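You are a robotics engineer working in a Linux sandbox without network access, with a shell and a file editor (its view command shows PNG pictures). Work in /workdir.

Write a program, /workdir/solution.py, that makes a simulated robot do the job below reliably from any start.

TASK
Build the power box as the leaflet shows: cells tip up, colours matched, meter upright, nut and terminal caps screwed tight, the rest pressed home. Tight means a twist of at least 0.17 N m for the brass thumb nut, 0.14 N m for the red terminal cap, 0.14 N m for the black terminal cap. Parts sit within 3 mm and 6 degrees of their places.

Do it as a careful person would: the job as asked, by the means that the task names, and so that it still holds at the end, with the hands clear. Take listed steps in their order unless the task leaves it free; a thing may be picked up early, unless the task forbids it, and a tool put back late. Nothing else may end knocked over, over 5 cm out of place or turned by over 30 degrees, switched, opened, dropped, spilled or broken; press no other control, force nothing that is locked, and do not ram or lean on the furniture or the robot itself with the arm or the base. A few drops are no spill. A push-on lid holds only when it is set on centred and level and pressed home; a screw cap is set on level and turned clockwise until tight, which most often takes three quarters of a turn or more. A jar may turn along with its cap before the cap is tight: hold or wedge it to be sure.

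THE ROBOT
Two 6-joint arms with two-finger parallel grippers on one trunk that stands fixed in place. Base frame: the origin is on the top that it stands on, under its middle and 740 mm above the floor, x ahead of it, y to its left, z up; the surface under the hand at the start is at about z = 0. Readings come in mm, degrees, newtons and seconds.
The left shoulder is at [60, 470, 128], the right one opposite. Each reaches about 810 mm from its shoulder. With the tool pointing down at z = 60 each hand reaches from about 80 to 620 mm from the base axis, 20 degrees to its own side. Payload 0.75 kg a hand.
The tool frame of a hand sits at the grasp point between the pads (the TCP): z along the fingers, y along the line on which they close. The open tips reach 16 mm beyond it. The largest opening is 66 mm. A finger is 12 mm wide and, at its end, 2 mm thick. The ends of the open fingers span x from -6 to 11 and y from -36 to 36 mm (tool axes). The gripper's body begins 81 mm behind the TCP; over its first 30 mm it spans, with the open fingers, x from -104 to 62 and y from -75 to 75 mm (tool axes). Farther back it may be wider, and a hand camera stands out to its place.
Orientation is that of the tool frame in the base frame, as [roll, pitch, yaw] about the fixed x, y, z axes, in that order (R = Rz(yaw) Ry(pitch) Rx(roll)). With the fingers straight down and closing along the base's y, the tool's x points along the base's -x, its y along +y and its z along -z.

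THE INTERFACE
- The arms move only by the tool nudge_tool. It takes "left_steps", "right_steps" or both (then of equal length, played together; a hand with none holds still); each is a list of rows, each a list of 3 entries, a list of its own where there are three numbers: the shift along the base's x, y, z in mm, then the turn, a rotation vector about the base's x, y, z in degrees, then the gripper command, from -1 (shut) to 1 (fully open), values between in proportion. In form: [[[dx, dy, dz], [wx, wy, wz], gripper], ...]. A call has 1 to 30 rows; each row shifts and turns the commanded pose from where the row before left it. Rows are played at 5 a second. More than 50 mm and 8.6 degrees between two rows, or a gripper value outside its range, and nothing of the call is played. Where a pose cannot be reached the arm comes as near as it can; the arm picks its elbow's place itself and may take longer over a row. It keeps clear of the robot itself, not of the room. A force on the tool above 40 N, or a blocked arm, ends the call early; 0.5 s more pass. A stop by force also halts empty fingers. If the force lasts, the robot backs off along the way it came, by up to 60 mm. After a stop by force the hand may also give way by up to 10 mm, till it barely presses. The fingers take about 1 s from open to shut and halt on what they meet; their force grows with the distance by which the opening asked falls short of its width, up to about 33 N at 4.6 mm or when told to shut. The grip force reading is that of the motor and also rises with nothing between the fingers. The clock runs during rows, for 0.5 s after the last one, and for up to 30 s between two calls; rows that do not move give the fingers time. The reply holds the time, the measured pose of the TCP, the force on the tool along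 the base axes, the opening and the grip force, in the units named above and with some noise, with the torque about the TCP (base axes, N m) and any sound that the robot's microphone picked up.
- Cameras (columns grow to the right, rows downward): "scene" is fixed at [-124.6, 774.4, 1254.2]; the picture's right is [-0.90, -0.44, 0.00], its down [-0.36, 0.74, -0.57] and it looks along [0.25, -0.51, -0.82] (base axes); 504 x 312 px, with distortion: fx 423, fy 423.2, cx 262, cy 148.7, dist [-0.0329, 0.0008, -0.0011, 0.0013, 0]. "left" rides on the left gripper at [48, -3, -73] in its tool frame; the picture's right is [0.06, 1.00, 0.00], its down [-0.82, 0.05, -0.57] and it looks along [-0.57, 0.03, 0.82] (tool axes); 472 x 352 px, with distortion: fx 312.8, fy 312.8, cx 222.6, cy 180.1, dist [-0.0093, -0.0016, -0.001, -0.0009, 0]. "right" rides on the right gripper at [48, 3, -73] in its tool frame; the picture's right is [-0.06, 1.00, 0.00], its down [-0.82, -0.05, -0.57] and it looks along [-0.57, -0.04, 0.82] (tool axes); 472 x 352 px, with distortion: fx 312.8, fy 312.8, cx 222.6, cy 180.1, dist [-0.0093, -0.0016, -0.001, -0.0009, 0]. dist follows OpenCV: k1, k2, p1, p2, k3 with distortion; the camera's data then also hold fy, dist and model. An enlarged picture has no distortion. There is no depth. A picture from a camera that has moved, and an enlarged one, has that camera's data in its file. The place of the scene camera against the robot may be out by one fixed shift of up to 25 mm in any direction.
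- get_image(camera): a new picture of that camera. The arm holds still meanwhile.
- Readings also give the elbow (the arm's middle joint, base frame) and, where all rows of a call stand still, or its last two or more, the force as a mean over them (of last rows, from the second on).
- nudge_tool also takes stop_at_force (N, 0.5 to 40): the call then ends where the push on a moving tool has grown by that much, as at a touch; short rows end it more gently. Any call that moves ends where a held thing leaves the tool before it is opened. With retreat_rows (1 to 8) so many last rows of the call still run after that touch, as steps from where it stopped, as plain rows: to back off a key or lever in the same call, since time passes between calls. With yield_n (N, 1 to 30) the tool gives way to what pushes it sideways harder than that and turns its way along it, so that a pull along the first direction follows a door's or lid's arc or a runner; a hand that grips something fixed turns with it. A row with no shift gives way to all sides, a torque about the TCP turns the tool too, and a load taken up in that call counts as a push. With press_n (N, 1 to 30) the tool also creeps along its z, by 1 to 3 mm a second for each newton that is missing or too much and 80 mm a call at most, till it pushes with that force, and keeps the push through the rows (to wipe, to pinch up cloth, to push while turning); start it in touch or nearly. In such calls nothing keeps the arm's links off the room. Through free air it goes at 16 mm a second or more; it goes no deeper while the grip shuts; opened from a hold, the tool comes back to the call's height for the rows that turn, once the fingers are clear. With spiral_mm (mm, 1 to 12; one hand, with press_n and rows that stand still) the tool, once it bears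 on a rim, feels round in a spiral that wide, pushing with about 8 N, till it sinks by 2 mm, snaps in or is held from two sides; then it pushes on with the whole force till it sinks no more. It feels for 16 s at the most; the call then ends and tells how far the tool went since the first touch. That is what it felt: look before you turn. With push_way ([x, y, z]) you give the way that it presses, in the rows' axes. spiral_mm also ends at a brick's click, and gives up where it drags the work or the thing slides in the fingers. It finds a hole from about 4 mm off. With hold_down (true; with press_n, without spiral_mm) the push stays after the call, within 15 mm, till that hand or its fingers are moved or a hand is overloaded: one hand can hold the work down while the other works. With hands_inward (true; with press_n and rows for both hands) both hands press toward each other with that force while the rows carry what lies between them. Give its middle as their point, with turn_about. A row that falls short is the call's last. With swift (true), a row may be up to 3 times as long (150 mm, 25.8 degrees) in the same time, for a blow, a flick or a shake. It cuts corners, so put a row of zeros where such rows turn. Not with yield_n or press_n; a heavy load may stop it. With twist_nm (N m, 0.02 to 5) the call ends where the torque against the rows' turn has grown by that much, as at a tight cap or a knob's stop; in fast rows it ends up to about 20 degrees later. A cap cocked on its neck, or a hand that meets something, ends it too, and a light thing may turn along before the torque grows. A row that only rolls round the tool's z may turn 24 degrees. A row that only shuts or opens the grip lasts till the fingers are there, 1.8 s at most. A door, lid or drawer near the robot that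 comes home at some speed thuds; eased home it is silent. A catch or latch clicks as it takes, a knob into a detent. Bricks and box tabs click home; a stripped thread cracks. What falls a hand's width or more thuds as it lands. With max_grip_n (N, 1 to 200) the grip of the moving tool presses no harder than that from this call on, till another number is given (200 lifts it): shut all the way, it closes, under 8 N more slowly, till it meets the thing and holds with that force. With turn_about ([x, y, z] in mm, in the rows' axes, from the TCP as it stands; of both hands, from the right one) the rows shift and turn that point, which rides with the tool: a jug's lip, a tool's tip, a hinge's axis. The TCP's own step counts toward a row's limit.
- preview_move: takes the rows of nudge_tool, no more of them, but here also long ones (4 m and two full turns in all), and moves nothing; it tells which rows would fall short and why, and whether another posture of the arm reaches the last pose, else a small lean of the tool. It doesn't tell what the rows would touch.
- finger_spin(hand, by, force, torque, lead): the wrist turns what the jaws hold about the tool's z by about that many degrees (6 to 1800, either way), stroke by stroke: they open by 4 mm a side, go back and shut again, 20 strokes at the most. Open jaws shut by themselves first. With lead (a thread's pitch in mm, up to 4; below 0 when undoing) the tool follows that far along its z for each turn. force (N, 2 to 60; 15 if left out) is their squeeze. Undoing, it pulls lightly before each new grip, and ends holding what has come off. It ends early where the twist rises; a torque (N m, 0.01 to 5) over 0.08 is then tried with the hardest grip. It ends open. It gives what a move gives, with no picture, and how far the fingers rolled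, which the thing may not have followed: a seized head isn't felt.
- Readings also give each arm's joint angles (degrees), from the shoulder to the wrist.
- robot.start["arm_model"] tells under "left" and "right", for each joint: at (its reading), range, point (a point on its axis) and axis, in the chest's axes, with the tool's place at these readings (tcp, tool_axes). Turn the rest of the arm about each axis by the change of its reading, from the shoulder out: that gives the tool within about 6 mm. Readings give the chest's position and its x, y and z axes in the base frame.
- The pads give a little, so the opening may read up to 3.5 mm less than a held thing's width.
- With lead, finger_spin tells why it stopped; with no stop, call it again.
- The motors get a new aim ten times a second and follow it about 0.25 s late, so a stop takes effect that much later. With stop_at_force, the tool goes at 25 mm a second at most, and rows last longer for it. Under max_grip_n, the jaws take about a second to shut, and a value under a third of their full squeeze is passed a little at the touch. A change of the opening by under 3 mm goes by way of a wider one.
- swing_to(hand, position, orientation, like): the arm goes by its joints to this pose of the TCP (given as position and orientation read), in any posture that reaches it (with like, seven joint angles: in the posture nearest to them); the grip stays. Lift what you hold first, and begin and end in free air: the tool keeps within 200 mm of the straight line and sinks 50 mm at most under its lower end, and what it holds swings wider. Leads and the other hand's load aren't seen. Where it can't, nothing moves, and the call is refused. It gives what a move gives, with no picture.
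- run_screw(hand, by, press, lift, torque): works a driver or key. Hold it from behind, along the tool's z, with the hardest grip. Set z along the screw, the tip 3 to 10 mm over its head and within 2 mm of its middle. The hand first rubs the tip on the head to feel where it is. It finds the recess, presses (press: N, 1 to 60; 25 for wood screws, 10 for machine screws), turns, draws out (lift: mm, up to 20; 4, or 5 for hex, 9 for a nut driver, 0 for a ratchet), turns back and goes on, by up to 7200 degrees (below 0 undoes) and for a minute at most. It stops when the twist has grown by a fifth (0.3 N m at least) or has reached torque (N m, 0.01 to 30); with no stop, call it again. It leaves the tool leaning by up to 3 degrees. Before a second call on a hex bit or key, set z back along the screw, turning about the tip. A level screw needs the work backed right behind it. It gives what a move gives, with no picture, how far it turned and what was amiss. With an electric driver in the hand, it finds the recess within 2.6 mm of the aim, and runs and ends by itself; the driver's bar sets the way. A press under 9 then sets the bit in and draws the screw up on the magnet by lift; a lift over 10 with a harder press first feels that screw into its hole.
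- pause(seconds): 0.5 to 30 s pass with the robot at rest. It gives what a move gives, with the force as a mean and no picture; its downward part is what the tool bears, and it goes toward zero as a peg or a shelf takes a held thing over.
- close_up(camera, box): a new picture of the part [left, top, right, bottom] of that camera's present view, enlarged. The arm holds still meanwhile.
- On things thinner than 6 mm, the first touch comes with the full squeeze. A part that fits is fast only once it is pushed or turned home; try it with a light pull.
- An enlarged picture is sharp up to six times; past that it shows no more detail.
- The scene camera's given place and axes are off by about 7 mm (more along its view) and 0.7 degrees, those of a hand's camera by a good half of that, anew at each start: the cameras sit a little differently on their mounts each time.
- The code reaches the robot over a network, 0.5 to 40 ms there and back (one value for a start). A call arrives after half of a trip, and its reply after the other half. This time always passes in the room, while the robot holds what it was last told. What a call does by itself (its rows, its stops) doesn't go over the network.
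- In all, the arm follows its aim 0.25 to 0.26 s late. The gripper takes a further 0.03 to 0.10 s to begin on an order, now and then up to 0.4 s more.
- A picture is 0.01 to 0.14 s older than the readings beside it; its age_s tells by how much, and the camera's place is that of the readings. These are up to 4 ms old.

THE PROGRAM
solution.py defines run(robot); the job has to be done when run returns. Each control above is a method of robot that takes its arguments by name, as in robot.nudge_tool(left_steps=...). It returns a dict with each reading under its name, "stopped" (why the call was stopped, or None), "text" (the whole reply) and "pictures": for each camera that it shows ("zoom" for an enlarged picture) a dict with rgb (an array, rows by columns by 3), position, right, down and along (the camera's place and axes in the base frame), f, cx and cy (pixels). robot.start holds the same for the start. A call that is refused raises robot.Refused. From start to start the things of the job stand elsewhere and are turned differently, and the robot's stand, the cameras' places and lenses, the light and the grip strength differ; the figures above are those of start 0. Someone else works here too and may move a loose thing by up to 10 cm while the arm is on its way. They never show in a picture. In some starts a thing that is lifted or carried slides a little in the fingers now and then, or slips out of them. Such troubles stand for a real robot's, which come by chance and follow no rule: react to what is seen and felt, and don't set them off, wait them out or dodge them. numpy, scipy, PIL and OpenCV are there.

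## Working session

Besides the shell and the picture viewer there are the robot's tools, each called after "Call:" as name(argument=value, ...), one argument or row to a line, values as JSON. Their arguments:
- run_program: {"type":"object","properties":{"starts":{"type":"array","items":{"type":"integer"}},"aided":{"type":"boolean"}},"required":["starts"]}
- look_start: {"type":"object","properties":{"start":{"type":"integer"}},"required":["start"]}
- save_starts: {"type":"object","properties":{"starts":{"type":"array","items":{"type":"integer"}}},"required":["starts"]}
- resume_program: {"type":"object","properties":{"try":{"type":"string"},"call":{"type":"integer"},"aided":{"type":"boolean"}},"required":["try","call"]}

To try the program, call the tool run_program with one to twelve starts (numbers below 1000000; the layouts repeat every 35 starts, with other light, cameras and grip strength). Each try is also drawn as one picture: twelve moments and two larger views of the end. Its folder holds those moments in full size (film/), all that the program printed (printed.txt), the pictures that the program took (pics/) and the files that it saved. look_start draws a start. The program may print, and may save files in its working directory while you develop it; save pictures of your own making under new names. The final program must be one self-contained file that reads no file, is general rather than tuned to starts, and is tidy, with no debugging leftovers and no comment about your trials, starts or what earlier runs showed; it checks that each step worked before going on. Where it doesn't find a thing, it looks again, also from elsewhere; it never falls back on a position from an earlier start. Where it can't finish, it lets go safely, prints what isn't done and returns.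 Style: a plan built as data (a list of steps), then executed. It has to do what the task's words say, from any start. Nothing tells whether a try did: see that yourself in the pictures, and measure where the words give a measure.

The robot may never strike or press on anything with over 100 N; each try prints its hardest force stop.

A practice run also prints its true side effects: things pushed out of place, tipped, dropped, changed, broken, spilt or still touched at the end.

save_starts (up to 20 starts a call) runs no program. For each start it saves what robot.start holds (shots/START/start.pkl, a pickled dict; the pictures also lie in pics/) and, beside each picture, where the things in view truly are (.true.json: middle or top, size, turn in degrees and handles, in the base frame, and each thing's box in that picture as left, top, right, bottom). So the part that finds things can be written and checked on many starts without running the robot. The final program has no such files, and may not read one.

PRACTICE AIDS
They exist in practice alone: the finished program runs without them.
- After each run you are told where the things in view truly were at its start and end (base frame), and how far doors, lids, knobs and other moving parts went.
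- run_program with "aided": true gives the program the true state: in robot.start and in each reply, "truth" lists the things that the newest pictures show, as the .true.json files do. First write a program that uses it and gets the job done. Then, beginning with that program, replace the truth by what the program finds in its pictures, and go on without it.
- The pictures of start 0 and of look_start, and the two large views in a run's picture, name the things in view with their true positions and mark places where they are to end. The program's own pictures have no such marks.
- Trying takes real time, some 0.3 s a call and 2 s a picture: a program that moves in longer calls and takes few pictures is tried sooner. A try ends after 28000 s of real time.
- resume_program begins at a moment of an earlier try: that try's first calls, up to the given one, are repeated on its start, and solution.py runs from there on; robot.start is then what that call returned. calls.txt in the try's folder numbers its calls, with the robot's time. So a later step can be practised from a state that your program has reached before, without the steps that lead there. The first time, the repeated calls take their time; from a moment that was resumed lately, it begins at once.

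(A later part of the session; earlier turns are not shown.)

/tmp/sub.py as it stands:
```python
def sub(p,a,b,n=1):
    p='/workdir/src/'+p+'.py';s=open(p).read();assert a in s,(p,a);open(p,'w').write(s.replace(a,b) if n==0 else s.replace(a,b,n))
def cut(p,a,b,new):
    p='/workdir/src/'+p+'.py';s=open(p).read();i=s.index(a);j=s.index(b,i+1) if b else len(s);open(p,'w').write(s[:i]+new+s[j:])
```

```bash
cd /workdir && sed -n 261,500p src/l_skills.py; cat src/x_debug.py src/x_truth.py
```

```text
        odds = (1 + (norm(places) ** 2 - 0.5 * (places @ unit(ray[:2])) ** 2) / 3) ** -2.5
        places = places * scale - 0.5 * excess * ray[:2]
        for x, y, height, pushed in taps:
            odds *= 1 - (0.5 if pushed else 0.88 * (height > rim)) * np.exp(-(norm(places - [x, y]) / (1.05 * scale)) ** 4)
        return places[odds.argmax()], rim

    def seat(self, point, rim):
        """Pushes the part on, harder where it halts too early; tells whether it got as far as it should."""
        arm, step, force = self.arm, self.step, 4.0
        while force < (16 if step.snaps and self.height() < rim - 3 else 8) and not (self.latched() and self.height() < 4):
            before = self.height()
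            arm.push(force, point, self.tool(max(0, before - 5), self.offset()[:2, 3]) if before > 3 and not step.twist else None)
            LOG("  pushed", force, PS(self.offset()), arm.bearing())  #DBG
            if arm.stopped or self.height() < -4:
                break
            if self.height() > before - 1:
                force += 3.5 if step.snaps or (self.height() > 6 and not step.twist) else np.inf
        arm.send([arm.q])
        self.measure()
        LOG("  entered", PS(self.offset()), arm.heard[self.sounds_before:])  #DBG
        WITNESS(self, arm, "in")  #DBG
        if self.latched():
            return self.height() < step.depth - 3
        return self.height() < (rim if step.twist else 5) and norm(self.offset()[:2, 3]) < 4 and angle(self.offset()[:3, 2], EZ) < 12

    def inspect(self):
        """The pose of the fitted part, counted from home; None if it does not show there."""
        self.sight()
        shape, others = self.kind.shape, self.bench.bodies(self.thing)
        view = self.arm.look(self.thing.middle, 2 * shape.radius + 25)
        found = max((fit([view], shape, self.frame @ shift(z=height), spread((0.2, 0.2, 3), 4), others, reaches=(12, 7, 4), ground=None)
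                     for height in np.arange(0, self.step.depth + 1, 3)), key=lambda found: found.score)
        T = found.T
        if self.kind.dial:
            T = fit([view], shape, dialled(view, self.kind, T), spread(0.3, (0.3, 0.3, 3), T), others, reaches=(6, 3)).T
        LOG("  INSPECT", self.step.part, "view", view.number, found.score, found.count, PS(inv(self.frame) @ T))  #DBG
        FIT(view, self.kind, T)  #DBG
        WITNESS(self, self.arm, "after")  #DBG
        return inv(self.frame) @ T if found.score > 0.27 else None

    def press(self):
        """Presses on the part's top with the shut fingers."""
        arm, top = self.arm, apply(self.frame, self.kind.shape.high[2] * EZ)
        tip = TIP_CORNERS.mean(0) - 4 * EX * np.clip(5 * arm.tool[2, 0], -1, 1)
        tool = pose(arm.tool[:3, :3], top - arm.tool[:3, :3] @ tip)
        arm.follow(arm.line(shift(z=20) @ tool), pace=0.5)
        arm.open(0)
        arm.follow(arm.line(shift(z=10) @ tool), pace=0.4)
        arm.settle(tool, 1.2, 2, 3, tip, sinking=True)
        self.sounds_before = len(arm.heard)
        arm.sink(arm.tool[2, 3] - tool[2, 3] + 2)
        for force in (6, 11, 15):
            if not self.latched():
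                arm.push(force, tip)
        LOG("  PRESSED", self.step.part, apply(arm.tool, tip) - top, arm.heard[self.sounds_before:])  #DBG
        arm.send([arm.q])
        self.handler.withdraw(arm, 35)

    def upright(self, arm, height, roll):
        """Joint positions with the fingers around the part's rim, as straight down as the arm's reach allows."""
        point = apply(self.frame, self.kind.grips[0].point + EZ * height)
        tools = [pose(rot(arm.outward(point) * lean) @ DOWN, point) @ shift(z=5.5 - TIP) for lean in np.arange(0, 8, 0.25)]
        q = arm.joints_for(np.array(tools))
        return np.append(q[np.argmax(np.minimum(q[:, 2], JOINT_LOW[2])), :5], roll)

    def screw(self, height):
        """Turns a nut or cap down its thread, stroke by stroke, till it is tight."""
        arm = max(self.bench.arms, key=lambda arm: 10 * (arm is self.arm) - max(norm(self.frame[:3, 3] - SHOULDER[arm.hand]), 480))
        arm.grip = width = self.kind.grips[0].width + 8
        self.come_over(arm, arm.tool_at(self.upright(arm, height + 25, -160)))
        arm.follow([self.upright(arm, height + 20, -160)])
        arm.follow([self.upright(arm, height + 1, -160)], pace=0.3)
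        for stroke in range(16):
            arm.settle(arm.tool_at(self.upright(arm, height, arm.q[5])), 0.9, 1.2, 0.9, 10 * EZ, tries=5)
            arm.open(0)
            if abs(arm.opening - width + 9) > 3.5:
                arm.open(width)
                raise Failed(f"the fingers missed the {self.step.part}")
            arm.push(1.5, 10 * EZ, rows=1)
            start, tight = arm.q[5], self.wind()
            height = max(0.0, height - (arm.q[5] - start) / 360)
            LOG("  stroke", stroke, arm.q[5] - start, "w", arm.opening, "Mz", arm.torque[2], "h", height, apply(inv(self.frame), arm.tool[:3, 3]))  #DBG
            if arm.torque[2] > 0.1:
                arm.send([arm.q])
            arm.open(width)
            WITNESS(self, arm, "stroke")  #DBG
            if tight:
                return self.handler.withdraw(arm, 40)
            arm.roll(-163 - arm.q[5])
            self.sight()
        raise Failed(f"the {self.step.part} did not get tight")

    def wind(self):
        """One stroke: fast while the thread runs free, and by small steps once it grips. Tells whether it is tight."""
        arm, twists, need = self.arm, [], self.step.twist
        while arm.aim[5] < 158:
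            if not twists or (len(twists) > 3 and max(twists[-3:]) < 0.1):
                twists = [0.0]
                arm.roll(163 - arm.aim[5], twist_nm=0.06)
                continue
            arm.roll(8)
            twists.append((arm.torque[2] + np.radians(arm.aim[5] - arm.q[5]) * STIFFNESS[5]) / 2)
            LOG("   twist", arm.q[5], arm.torque[2], np.radians(arm.aim[5] - arm.q[5]) * STIFFNESS[5])  #DBG
            if np.mean(twists[-2:]) > 1.6 * need + 0.06 or (len(twists) > 8 and min(twists[-8:]) > need + 0.06):
                return True
        return False

    def complete(self):
        """Screws or presses the fitted part home as need be, and makes sure that it is."""
        step = self.step
        if self.kind.shape is HOOD:
            return self.press()
        self.check(step.depth)
        if step.twist:
            self.screw(np.clip(self.lift, 0, step.depth - 5))
            self.check(3.5)
        elif not self.latched() and (step.snaps or self.lift > 3):
            self.press()
            self.check(step.depth if self.latched() else -np.inf if step.snaps else 3)

    def check(self, most):
        """Where a glance does not show the part in its place, at most so high, it is studied. One that is amiss counts as loose again."""
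        thing, offset = self.thing, self.inspect()
        if offset is None or offset[2, 3] > most or not self.aligned(offset):
            thing.own, thing.carrier, thing.plain = thing.T, None, False
            self.handler.latest, self.thing = thing, None
            self.handler.scout.study(thing, self.carrier)
            offset = inv(self.frame) @ thing.T
            LOG("  CHECKED", PS(offset))  #DBG
            if offset[2, 3] > max(most, 2.5) or norm(offset[:2, 3]) > 3.5 or not self.aligned(offset):
                raise Failed(f"the {self.step.part} does not sit in its place")
            self.thing, thing.own, thing.carrier = thing, shift(*self.step.place), self.carrier
            self.go_back()
        self.lift = offset[2, 3]

    def aligned(self, offset):
        return angle(offset[:3, 2], EZ) < 14 and (self.kind.shape is not METER or abs(heading(offset[:, 0])) < 5)

    def go_back(self):
        self.fitter.grip = 40
        self.come_over(self.fitter, self.bench.hover(self.fitter, self.frame @ self.grasp, 45))


class Builder:
    def __init__(self, robot):
        self.heard, self.sites, self.unheard = [], [], 0
        self.arms = [Arm(robot, hand, self.heard) for hand in HANDS]
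        self.bench = Bench(self.arms)
        self.scout = Scout(self.bench, Counter([step.part for step in PLAN] + ["base", "tray"]))
        self.handler = Handler(self.bench, self.scout)

    def prepare(self):
        for arm in self.arms:
            arm.follow([arm.home])
            arm.parked = True
        self.scout.calibrate()
        self.scout.take_stock()

    def persist(self, action):
        """Does something, and tries again after putting right what went wrong."""
        trouble = None
        for _ in range(9):
            try:
                if trouble:
                    self.recover(trouble)
                return action()
            except Failed as error:
                trouble = error
                LOG("TROUBLE", error)  #DBG
        raise trouble

    def recover(self, trouble):
        for arm in self.arms:
            if not arm.parked and lowest_point(arm.tool, arm.load) < 150:
                if not arm.held and arm.grip < arm.opening - 3:
                    arm.release(8)
                self.handler.withdraw(arm, 35)
        if self.handler.latest:
            self.handler.latest.plain = False
        if isinstance(trouble, Lost):
            self.scout.recover(trouble.thing)
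        else:
            for arm in self.arms:
                if arm.held:
                    self.handler.lay_aside(arm)

    def carry_out(self, step):
        def attempt():
            if site.thing is None:
                site.insert(next((arm for arm in self.arms if arm.held), None) or self.handler.fetch(site))
            else:
                site.go_back()
            site.complete()

        site = Site(self.handler, step)
        self.handler.shunned.clear()
        self.persist(attempt)
        self.sites.append(site)
        self.persist(self.refasten)

    def open_catches(self):
        """How many of the parts that snap home are loose, to judge by the sounds."""
        return sum(site.step.snaps for site in self.sites) - self.heard.count("snap") + self.heard.count("pop") - self.unheard

    def refasten(self):
        """Presses fitted parts home again till each catch that let go has been heard to take."""
        sites = [site for site in self.sites[::-1] if site.step.snaps]
        for hood in (site for site in sites if site.kind.shape is HOOD):
            sites = [hood, *sites[:sites.index(hood) + 1]]
        for site in sites:
            if self.open_catches() > 0:
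                site.go_back()
                site.press()
        self.unheard += self.open_catches()

    def finish(self):
        """Presses the hood once more, since the work on top of it can loosen it."""
        hood = next(site for site in self.sites if site.kind.shape is HOOD)
        hood.go_back()
        hood.press()

    def stand_back(self):
        """Lays down what the hands still hold, and takes them clear of the work."""
        self.recover(None)
        for arm in self.arms:
            if not arm.parked:
                self.bench.travel(arm, arm.home)


import time,pickle,re
np.set_printoptions(suppress=True,precision=2,linewidth=200)
DBG=dict(calls=0,t=0,views=0,quiet=False)
def LOG(*a):
    if DBG['quiet']: return
    with open('log.txt','a') as f: print('%4d %6.1f'%(DBG['calls'],DBG['t']),*[round(float(x),2) if isinstance(x,float) else x for x in a],file=f)
def TRACE(arm,control,arguments):
    DBG['calls']+=1;DBG['t']=arm.reply['t']
    extra=[l for l in arm.reply['text'].split('\n') if l.strip() and 'joints allow' not in l and not re.match(r'(t|left_[a-z_ ]+|right_[a-z_ ]+|chest \w+):',l)]
    with open('trace.pkl','ab') as f: pickle.dump(dict(call=DBG['calls'],hand=arm.hand,control=control,args=arguments,aim=arm.aim.copy(),q=arm.q.copy(),held=arm.held and arm.held.kind.name,tag=DBG.get('tag'),reply={k:v for k,v in arm.reply.items() if k not in('pictures','truth')}),f)
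    a={k:(len(v) if k.endswith('steps') else v) for k,v in arguments.items()}
    LOG('      >',control[:6],a,arm.tool[:3,3],'F',arm.force,'M',arm.reply[arm.hand+'_torque'],'w',arm.opening,arm.reply[arm.hand+'_grasp_force'],'STOP '+arm.reply['stopped'] if arm.reply['stopped'] else '',' / '.join(extra)[:400])
def KEEP(arm,view):
    DBG['calls']+=1;view.number=DBG['views'];DBG['views']+=1
    with open('views.pkl','ab') as f:
        pickle.dump(dict(png=cv2.imencode('.png',view.rgb)[1],f=view.f,cx=view.centre[0]+PIXEL_ORIGIN,cy=view.centre[1]+PIXEL_ORIGIN,right=view.read[:3,0],down=view.read[:3,1],along=view.read[:3,2],position=view.read[:3,3],q=view.q,opening=view.opening,hand=arm.hand,errors=arm.errors.copy(),given=arm.given_mount,call=DBG['calls'],tag=DBG.get('tag')),f)
def PS(T):
    return '[%.1f %.1f %.1f | %.1f %.1f %.1f]'%(*T[:3,3],*Rotation.from_matrix(T[:3,:3]).as_euler('xyz',degrees=True))
import warnings;warnings.filterwarnings('ignore','Gimbal')
def FIT(view,kind,T):
    if DBG['quiet']: return
    with open('fits.pkl','ab') as f: pickle.dump((view.number,kind.name,T),f)
NAMES={'power box base':'base','power box hood':'hood','battery cell':'cell','contact plate':'plate','brass thumb nut':'nut','finned charger':'charger','switch knob':'knob','charging outlet':'outlet','volt meter':'meter','red terminal cap':'red cap','black terminal cap':'black cap'}
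def thing_from_truth(t):
    k=KINDS.get(NAMES.get(t['name'],t['name']))
    if k is None: return None
    R=rz(t['yaw'])@ry(t['tilt']);return Thing(k,pose(R,np.array(t['centre'])-R@k.shape.middle-[0,0,.5*(k.shape.high[2]%2>.5)]))
def dev_leaflet():
    return np.array([(495+z*.4,y,z) for y in range(-230,260,14) for z in range(0,260,14)],float)
class Spy:
    """keeps the newest truth"""
    def __init__(s,robot): s.robot=robot;s.start=robot.start;s.Refused=robot.Refused;DBG['truth']=robot.start.get('truth',[]);DBG['all']={}
    def __getattr__(s,n):
        def f(**k):
            r=getattr(s.robot,n)(**k)
            if r.get('truth'):
                DBG['truth']=r['truth']
                for t in r['truth']: DBG['all'][t['name'],tuple(t['centre'])]=t
            return r
        return f
def TRUTH(arm,thing,carrier,place):
    arm and arm.look();T=[(thing_from_truth(t),t) for t in DBG['truth']]
    c=[x for x in T if x[0] and x[0].kind is carrier.kind];m=[x for x in T if x[0] and x[0].kind is thing.kind]
    if c and m:
        d=[(apply(inv(c[0][0].T),x[0].middle)-place-thing.shape.middle,x[1]) for x in m];d=min(d,key=lambda x:norm(x[0]))
        LOG('  TRUTH',thing.kind.name,d[0],'yaw',d[1]['yaw'],'tilt',d[1]['tilt'],d[1]['foot_top_z'],'carrier',c[0][1]['centre'],c[0][1]['yaw'])
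def WITNESS(site,arm,tag):
    o=[a for a in site.bench.arms if a is not arm][0];thing=arm.held or site.thing
    if DBG.get('witness'):
        DBG['tag']='w'+tag;v=o.look(apply(site.frame,thing.shape.middle*.5),280 if thing.shape is HOOD else 170);DBG['tag']=None
        FIT(v,site.carrier.kind,site.carrier.T);FIT(v,thing.kind,arm.tool@arm.hold if arm.held else thing.T);LOG('  witness',tag,v.number)
    TRUTH(None,thing,site.carrier,site.step.place)
def dev_run(robot,run=None,call=None,upto=99,skip=0,hook=None):
    if run: B,first=dev_resume(robot,run,call)
    else: B=Builder(Spy(robot));B.prepare();first=skip
    if hook: hook(B)
    for i,step in list(enumerate(PLAN))[first:upto]:
        CHECKPOINT(B,i);LOG('=====',i,step.part)
        try: B.carry_out(step)
        except Failed as e:
            LOG('GAVE UP',e);print('gave up',step.part,e)
            try: B.recover(e)
            except Failed: pass
            if any(a.held for a in B.arms) or step.part in('hood','plate'): return B
        except Exception:
            import traceback;LOG('CRASH',traceback.format_exc());print('crash',step.part,traceback.format_exc()[-300:])
            try: B.recover(None)
            except Exception: return B
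            if step.part in('hood','plate'): return B
    CHECKPOINT(B,99)
    if upto>20: B.persist(B.finish)
    B.persist(B.stand_back);LOG('END',B.heard,B.unheard)
    return B
def CHECKPOINT(B,i):
    T=B.bench.things;ix=lambda t:None if t is None else T.index(t);arrays=lambda o:{k:v for k,v in vars(o).items() if isinstance(v,np.ndarray)}
    d=dict(step=i,calls=DBG['calls'],things=[{**{k:v for k,v in vars(t).items() if k not in('shape',)},'kind':t.kind.name,'carrier':ix(t.carrier)} for t in T],
        arms=[{**{k:v for k,v in vars(a).items() if k not in('robot','lens','reply','heard')},'held':ix(a.held)} for a in B.arms],bench=arrays(B.bench),scout=arrays(B.scout),heard=list(B.heard),unheard=B.unheard,
        sites=[(PLAN.index(s.step),ix(s.thing),B.arms.index(s.fitter),s.grasp) for s in B.sites])
    with open('states.pkl','ab') as f: pickle.dump(d,f)
def each(path):
    try:
        f=open(path,'rb')
        while True: yield pickle.load(f)
    except (EOFError,FileNotFoundError): return
def dev_resume(robot,run,call):
    robot=Spy(robot);st=dict(robot.start)
    if 'left_position' not in st: st=robot.pause(seconds=.5);DBG['calls']+=1
    st['pictures']={h:robot.get_image(camera=h)['pictures'][h] for h in HANDS};robot.start=st;DBG['calls']+=2+call
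    B=Builder(robot)
    d=[d for d in each(f'/workdir/runs/{run}/states.pkl') if d['calls']<=call][-1]
    T=B.bench.things=[Thing(KINDS[t['kind']],t['own']) for t in d['things']];get=lambda i:None if i is None else T[i]
    for t,s in zip(T,d['things']): vars(t).update(s,kind=t.kind,carrier=get(s['carrier']))
    for a,s in zip(B.arms,d['arms']): vars(a).update(s,held=get(s['held']));a.note(st)
    vars(B.bench).update(d['bench']);vars(B.scout).update(d['scout'])
    B.heard[:]=d['heard'];B.unheard=d['unheard']
    for i,t,a,g in d['sites']:
        s=Site(B.handler,PLAN[i]);s.thing,s.arm,s.fitter,s.grasp=T[t],B.arms[a],B.arms[a],g;B.sites.append(s)
    return B,d['step']
def TELL(arm,*names):
    arm.look();LOG('  TELL',[(t['name'][-6:],t['centre'],t['yaw'],t['tilt'],t['foot_top_z']) for t in DBG['truth'] if any(n in t['name'] for n in names)])
```

```bash
cd /workdir && cat dev.py; cat sub.py; cat st; cat rng; cat sg2.py; cat py; df -h /workdir | tail -1; du -sh runs
```

```text
import pickle,time,json,glob,os,sys
from PIL import Image
from plot import panel,grid
for f in ['head','x_debug']+sorted(os.path.basename(p)[:-3] for p in glob.glob('/workdir/src/[a-m]_*.py')):
    exec(compile(open(f'/workdir/src/{f}.py').read(),f'src/{f}.py','exec'))
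DBG['quiet']=True
def load_views(run,tags=None):
    out=[];f=open(f'/workdir/runs/{run}/views.pkl','rb');n=-1
    while True:
        try: d=pickle.load(f)
        except EOFError: return out
        n+=1
        if tags and not (d['tag'] in tags if not callable(tags) else tags(d,n)): continue
        d['rgb']=cv2.imdecode(d['png'],1);v=View(d);v.number=n
        for k in('q','opening','hand','errors','given','call','tag'): setattr(v,k,d[k])
        v.arm=arm_of(v);v.arm.adopt(v);out.append(v)
def arm_of(v):
    a=Arm.__new__(Arm);a.hand=v.hand;a.errors=v.errors.copy();a.given_mount=v.given;a.q=v.q;a.opening=v.opening;a.side=1 if v.hand=='left' else -1;a.held=a.hold=None;a.grip=66;return a
def truth(n):
    seen={}
    for c in ['scene','left','right']:
        for t in json.load(open(f'/workdir/shots/{n if os.path.exists(f"/workdir/shots/{n}") else n%35}/pics/000_{c}.true.json'))['things']: seen[(t['name'],tuple(t['centre']))]=t
    return list(seen.values())
def sheet(ims,cols,out='/tmp/a.png',w=None):
    h=max(i.shape[0] for i in ims);ww=max(i.shape[1] for i in ims)
    M=np.zeros((h*((len(ims)+cols-1)//cols),ww*cols,3),np.uint8)
    for k,i in enumerate(ims): M[h*(k//cols):h*(k//cols)+i.shape[0],ww*(k%cols):ww*(k%cols)+i.shape[1]]=i
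    if w: M=cv2.resize(M,None,fx=w/M.shape[1],fy=w/M.shape[1],interpolation=cv2.INTER_AREA)
    Image.fromarray(M).save(out)
def draw(view,shape,T,img=None,k=1,others=(),text=None,gamma=.7):
    if img is None: img=cv2.resize((255*(view.rgb/255.)**gamma).astype(np.uint8),None,fx=k,fy=k)
    if text: cv2.putText(img,text,(3,14),0,.5,(255,255,0),1,cv2.LINE_AA)
    if shape is None: return img
    o=outline_of(view,shape,T,others,pitch=5)
    if len(o.points)==0: return img
    for p,s in zip((o.pixels(T)[0]+.5)*k-.5,o.signed):
        cv2.circle(img,(int(p[0]*16),int(p[1]*16)),10,(0,255,255) if s else (255,0,255),-1,cv2.LINE_AA,4)
    return img
S11=[0,1,2,3,4,7,10,14,20,27,29,30]
def bundle(build,par,free,obs,iters=8,reach=(8,6,4,4,3,3,3,3),sig=3.,priors=None):
    """obs: list of [views,T]"""
    par=dict(par);p0=dict(par);T0=[o[1].copy() for o in obs]
    for it in range(iters):
        rc=reach[min(it,len(reach)-1)]
        sh=build(**par);n=len(free);N=n+6*len(obs)
        shs=[build(**{**par,k:par[k]+1e-4}) for k in free]
        H=np.zeros((N,N));g=np.zeros(N);sc=[]
        for i,ob in enumerate(obs):
            vs,T=ob
            for v in vs:
                o=outline_of(v,sh,T,pitch=5)
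                if len(o.points)<5: continue
                eye=apply(inv(T),v.camera[:3,3]);sp=1.5 ** round(math.log(max(5/v.scale(apply(T,sh.middle)),0.7),1.5))
                allp=sh.edges(eye,sp)[1]
                from scipy.spatial import cKDTree
                idx=cKDTree(allp).query(o.points)[1]
                at,nrm,place,worth=o.seek(T,rc);w=max(.8,rc*.35)
                share=worth*np.exp(-.5*(place/w)**2);share*=(o.weight/(share.sum(1)+.25))[:,None]/w**2
                J=np.zeros((len(at),N))
                J[:,n+6*i:n+6*i+6]=edge_slopes(v,apply(T,o.points),nrm,apply(T,sh.middle))
                for j,s2 in enumerate(shs):
                    e=s2.edges(eye,sp)[1]
                    if len(e)==len(allp): J[:,j]=np.sum((v.project(apply(T,e[idx]))-at)*nrm,1)/1e-4
                J[np.abs(J)>500]=0
                H+=J.T@(J*share.sum(1)[:,None]);g+=J.T@np.sum(share*place,1)
                sc.append(o.weight@np.max(worth*np.exp(-.5*(place/1.3)**2),1)/o.weight.sum())
            P=spread(30,10) if priors is None else priors
            s_=slice(n+6*i,n+6*i+6);H[s_,s_]+=P;g[s_]+=P@change_between(T,T0[i],sh.middle)
        for j,k in enumerate(free): H[j,j]+=1/sig**2;g[j]+=(p0[k]-par[k])/sig**2
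        d=np.linalg.solve(H,g)
        for j,k in enumerate(free): par[k]+=d[j]
        for i,ob in enumerate(obs): ob[1]=moved(ob[1],sh.middle,d[n+6*i:n+6*i+6])
    sd=np.sqrt(np.diag(np.linalg.inv(H)))
    print('score %.2f'%np.mean(sc),' '.join(f'{k}={par[k]:.1f}' for j,k in enumerate(free)))
    return par
def defaults(f):
    import inspect
    return {k:v.default for k,v in inspect.signature(f).parameters.items()}
def fits(run): return {(n,k):T for n,k,T in each(f'/workdir/runs/{run}/fits.pkl')}
def show(run,numbers,cols=3,k=1,w=None,ret=False,overlay=True):
    F=fits(run) if os.path.exists(f'/workdir/runs/{run}/fits.pkl') else {};ims=[]
    for v in load_views(run,lambda d,n:n in numbers):
        im=draw(v,None,None,k=k,text=f'{run[4:]} #{v.number} {v.tag}')
        for (n,name),T in F.items():
            if n==v.number and overlay: draw(v,KINDS[name].shape,T,im,k=k)
        ims.append(im)
    if ret: return ims
    sheet(ims,cols,w=w)
def flat(v,T,z,half=20,k=10,gridstep=5):
    g=np.arange(-half*k,half*k)/k;X,Y=np.meshgrid(g,-g)
    im=sample((255*(v.rgb/255.)**.7).astype(np.uint8),v.project(apply(T,np.dstack([X,Y,X*0+z]))))
    for a in range(0,2*half*k,gridstep*k):
        for b in range(0,2*half*k,gridstep*k): cv2.circle(im,(a,b),2 if a==b==half*k else 1,(255,0,255),-1)
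    return im
exec(open('/workdir/src/x_truth.py').read())
S14=[0,1,3,4,5,6,8,9,10,11]
def scene_data(run):
    """calibrated full views of the untouched table, and the true things"""
    s=int(run.split('start')[1])
    if run.startswith('011'):
        V=[v for v in load_views(run,['survey','finger']) if v.f<400];E=dict(zip(HANDS,pickle.load(open('cal11.pkl','rb'))[s][0]))
    else:
        A=load_views(run);E={v.hand:v.errors for v in A if np.abs(v.errors).max()>0};V=[v for v in A[:28] if v.f<400 and v.hand in E]
    for v in V: v.arm.errors=E[v.hand].copy();v.arm.adopt(v)
    for h in HANDS:
        W=[v for v in V if v.hand==h];g=W and white_balance(W)
        for v in W: v.arm.gains=g
    T=[t for t in map(thing_from_truth,truth(s)) if t];b=T[0]
    d=[v.on_level(v.project(apply(S,b.shape.middle)),b.middle[2])-b.middle for v in V for S,sc in [slid(v,b.shape,b.T,14)] if sc>.35]
    f=fit(V,b.shape,shift(*np.median(d,0))@b.T,spread((5,5,.1),(.1,.1,.1)),reaches=(4,3));d=f.T[:3,3]-b.T[:3,3]
    for t in T: t.T=shift(*d)@t.T
    return V,T
RUNS=[f'011_start{s}' for s in S11]
def tiles(s):
    V=load_views(f'011_start{s}',['tile']);E=dict(zip(HANDS,pickle.load(open('cal11.pkl','rb'))[s][0]))
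    for v in V: v.arm.errors=E[v.hand].copy();v.arm.adopt(v)
    return V
S19=[37,38,40,42,43,47,48,55,56,61,63,64]
def survey_data(s,run='019'):
    base,G=pickle.load(open(f'runs/{run}_start{s}/base.pkl','rb'));out=[]
    for v in load_views(f'{run}_start{s}'):
        v.arm.gains=G[v.hand]
        if not np.abs(v.errors[:6]).max(): continue
        if v.f<320: out.append((v,[]))
        else: out[-1][1].append(v)
    T=[t for t in map(thing_from_truth,truth(s)) if t];d=base[:3,3]-T[0].T[:3,3]
    for t in T: t.T=shift(*d)@t.T
    return base,out,T
def state(run,call):
    d=[d for d in each(f'/workdir/runs/{run}/states.pkl') if d['calls']<=call][-1]
    arms=[Arm.__new__(Arm) for _ in range(2)];B=Bench(arms)
    T=B.things=[Thing(KINDS[t['kind']],t['own']) for t in d['things']];get=lambda i:None if i is None else T[i]
    for t,s in zip(T,d['things']): vars(t).update(s,kind=t.kind,carrier=get(s['carrier']))
    vars(B).update(d['bench'])
    for a,s in zip(arms,d['arms']): a.wall=250 if s['hand']=='left' else -470-B.low[1];vars(a).update(s,held=get(s['held']))
    return B
def sub(p,a,b,n=1):
    p='/workdir/src/'+p.replace('src/','').replace('.py','')+'.py';s=open(p).read();assert a in s,(p,a);open(p,'w').write(s.replace(a,b) if n==0 else s.replace(a,b,n))
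def cut(p,a,b,new):
    p='/workdir/src/'+p.replace('src/','').replace('.py','')+'.py';s=open(p).read();i=s.index(a);j=s.index(b,i+1) if b else len(s);open(p,'w').write(s[:i]+new+s[j:])
#!/bin/bash
# st RUNPREFIX : one line a step: taps, troubles
for d in runs/$1*; do echo -n "${d#runs/}: "; awk '/=====/{printf "| %s%s@%s ",substr($5,1,3),substr($6,1,1),$1} /SUNK/{printf "t"} /spiralled/{printf "S"} / put /{printf "P"} /PRESSED/{printf "p"} / stroke [0-9]+ /{printf "w"} / survey /{printf "?"} /heard: pop/{printf "(pop)"} /heard: thud/{printf "(thud)"} /crack/{printf "(CRACK)"} /passed its limit/&&!/TROUBLE|GAVE/{printf "(F)"} /TROUBLE/{s=$0;sub(/.*TROUBLE (the )?/,"",s);printf "[%s:%s]",$1,substr(s,1,ENVIRON["W"]?ENVIRON["W"]:26)} /GAVE UP/{printf "GAVEUP"} END{print " end@"$1}' $d/log.txt; done
#!/bin/bash
# rng RUN_START from to : log by call numbers; Q=1 drops calls
f=/workdir/runs/${1/_/_start}/log.txt
awk -v a=$2 -v b=$3 '$1>=a&&$1<=b' $f | sed -E 's/ +(left|right) joints allow[^]]*\]//g; s/> nudge_ \{.(l|r)(eft|ight)_steps.: /> \1{/; s/ \/? ?stops so far.*//; s/ +/ /g; s/^ ?([0-9]+) [0-9.]+ /\1 /' | awk '/ settle /{s=1;next} s&&/ > /&&!/STOP|heard/{s=0;next} {s=0;print}' | grep -v -E "${X:-witness}" | awk -v q=${Q:-0} '!(q&&/ > /&&!/STOP|heard/)' | cut -c1-${W:-170}
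exec(open('/workdir/dev.py').read())
LID=Shape(*HOOD.prisms[1:]);SKIRT=Shape(HOOD.prisms[0])
def level(T,place,z):
    R=rz(heading(T[:,0]));p=apply(T,place)-R@place;return pose(R,[*p[:2],z])
P=spread((3,3,1),(.3,.3,1.5))
def old(v,T,place,o): return fit([v],HOOD,T,P,o)
def lev(v,T,place,o): return fit([v],HOOD,level(T,place,12),P,o)
def lid(v,T,place,o): return fit([v],LID,level(T,place,12),P,o+[(SKIRT,T)])
def lid2(v,T,place,o): return fit([v],LID,level(T,place,12),P,o)
def lid3(v,T,place,o): return fit([v],LID,level(T,place,12),P,[b for b in o if apply(b[1],b[0].middle)[2]>110])
VAR=[old,lid,lid2,lid3];R={f:[] for f in VAR}
for s in sys.argv[1:]:
    run=f'026_start{s}';F=fits(run);log=open(f'runs/{run}/log.txt').read()
    ns=[int(n) for n in re.findall(r'sight view (\d+)',log) if (int(n),'hood') in F][:70];gs=[int(n) for n in re.findall(r'gauge view (\d+)',log)]
    held={d['call']:d['held'] for d in each(f'runs/{run}/trace.pkl')};S=list(each(f'runs/{run}/states.pkl'));cur={};hold=None;seq={f:{} for f in VAR}
    for v in load_views(run,lambda d,n:n in ns or n in gs and ns[0]<n<ns[-1]):
        h=held[max(c for c in held if c<v.call)];st=[d for d in S if d['calls']<v.call][-1]['step']
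        if st>19: continue
        step=PLAN[st]
        if v.number in gs: hold=(h,inv(v.arm.tool)@F[v.number,h]);continue
        B=state(run,v.call-1);c=B.named('hood')[0]
        for f in VAR:
            T=cur.get(f,F[ns[0],'hood']);c.T=T;o=B.bodies(c)
            if h and hold and hold[0]==h: o+=[(KINDS[h].shape,v.arm.tool@hold[1])]
            elif not h: o+=[(KINDS[step.part].shape,T@shift(*step.place))]
            r=f(v,T,np.array(step.place),o)
            if r.score>.3 and r.count>40: cur[f]=r.T
            seq[f].setdefault(st,[]).append([r.score,r.count,*apply(r.T,step.place),heading(r.T[:,0]),v.number])
    for f in VAR:
        d=np.vstack([np.column_stack([a[1:,:2],np.diff(a[:,2:6],axis=0),a[1:,6]]) for a in map(np.array,seq[f].values())]);d[:,5]=wrap(d[:,5]);R[f].append(d)
        e=norm(d[:,2:4]);print(s,f.__name__,len(d),'score',np.percentile(d[:,0],[0,10,50]),'count',d[:,1].min(),'xy',np.percentile(e,[50,90,100]),'z',np.percentile(abs(d[:,4]),[90,100]),'yaw',np.percentile(abs(d[:,5]),[90,100]),int(d[e.argmax(),6]))
#!/bin/bash
cd /workdir; OMP_NUM_THREADS=1 OPENBLAS_NUM_THREADS=1 PYTHONPATH=$PYTHONPATH:/workdir exec python3 "$@"
/dev/vda        252G   12G   70G  15% /
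11G	runs
```

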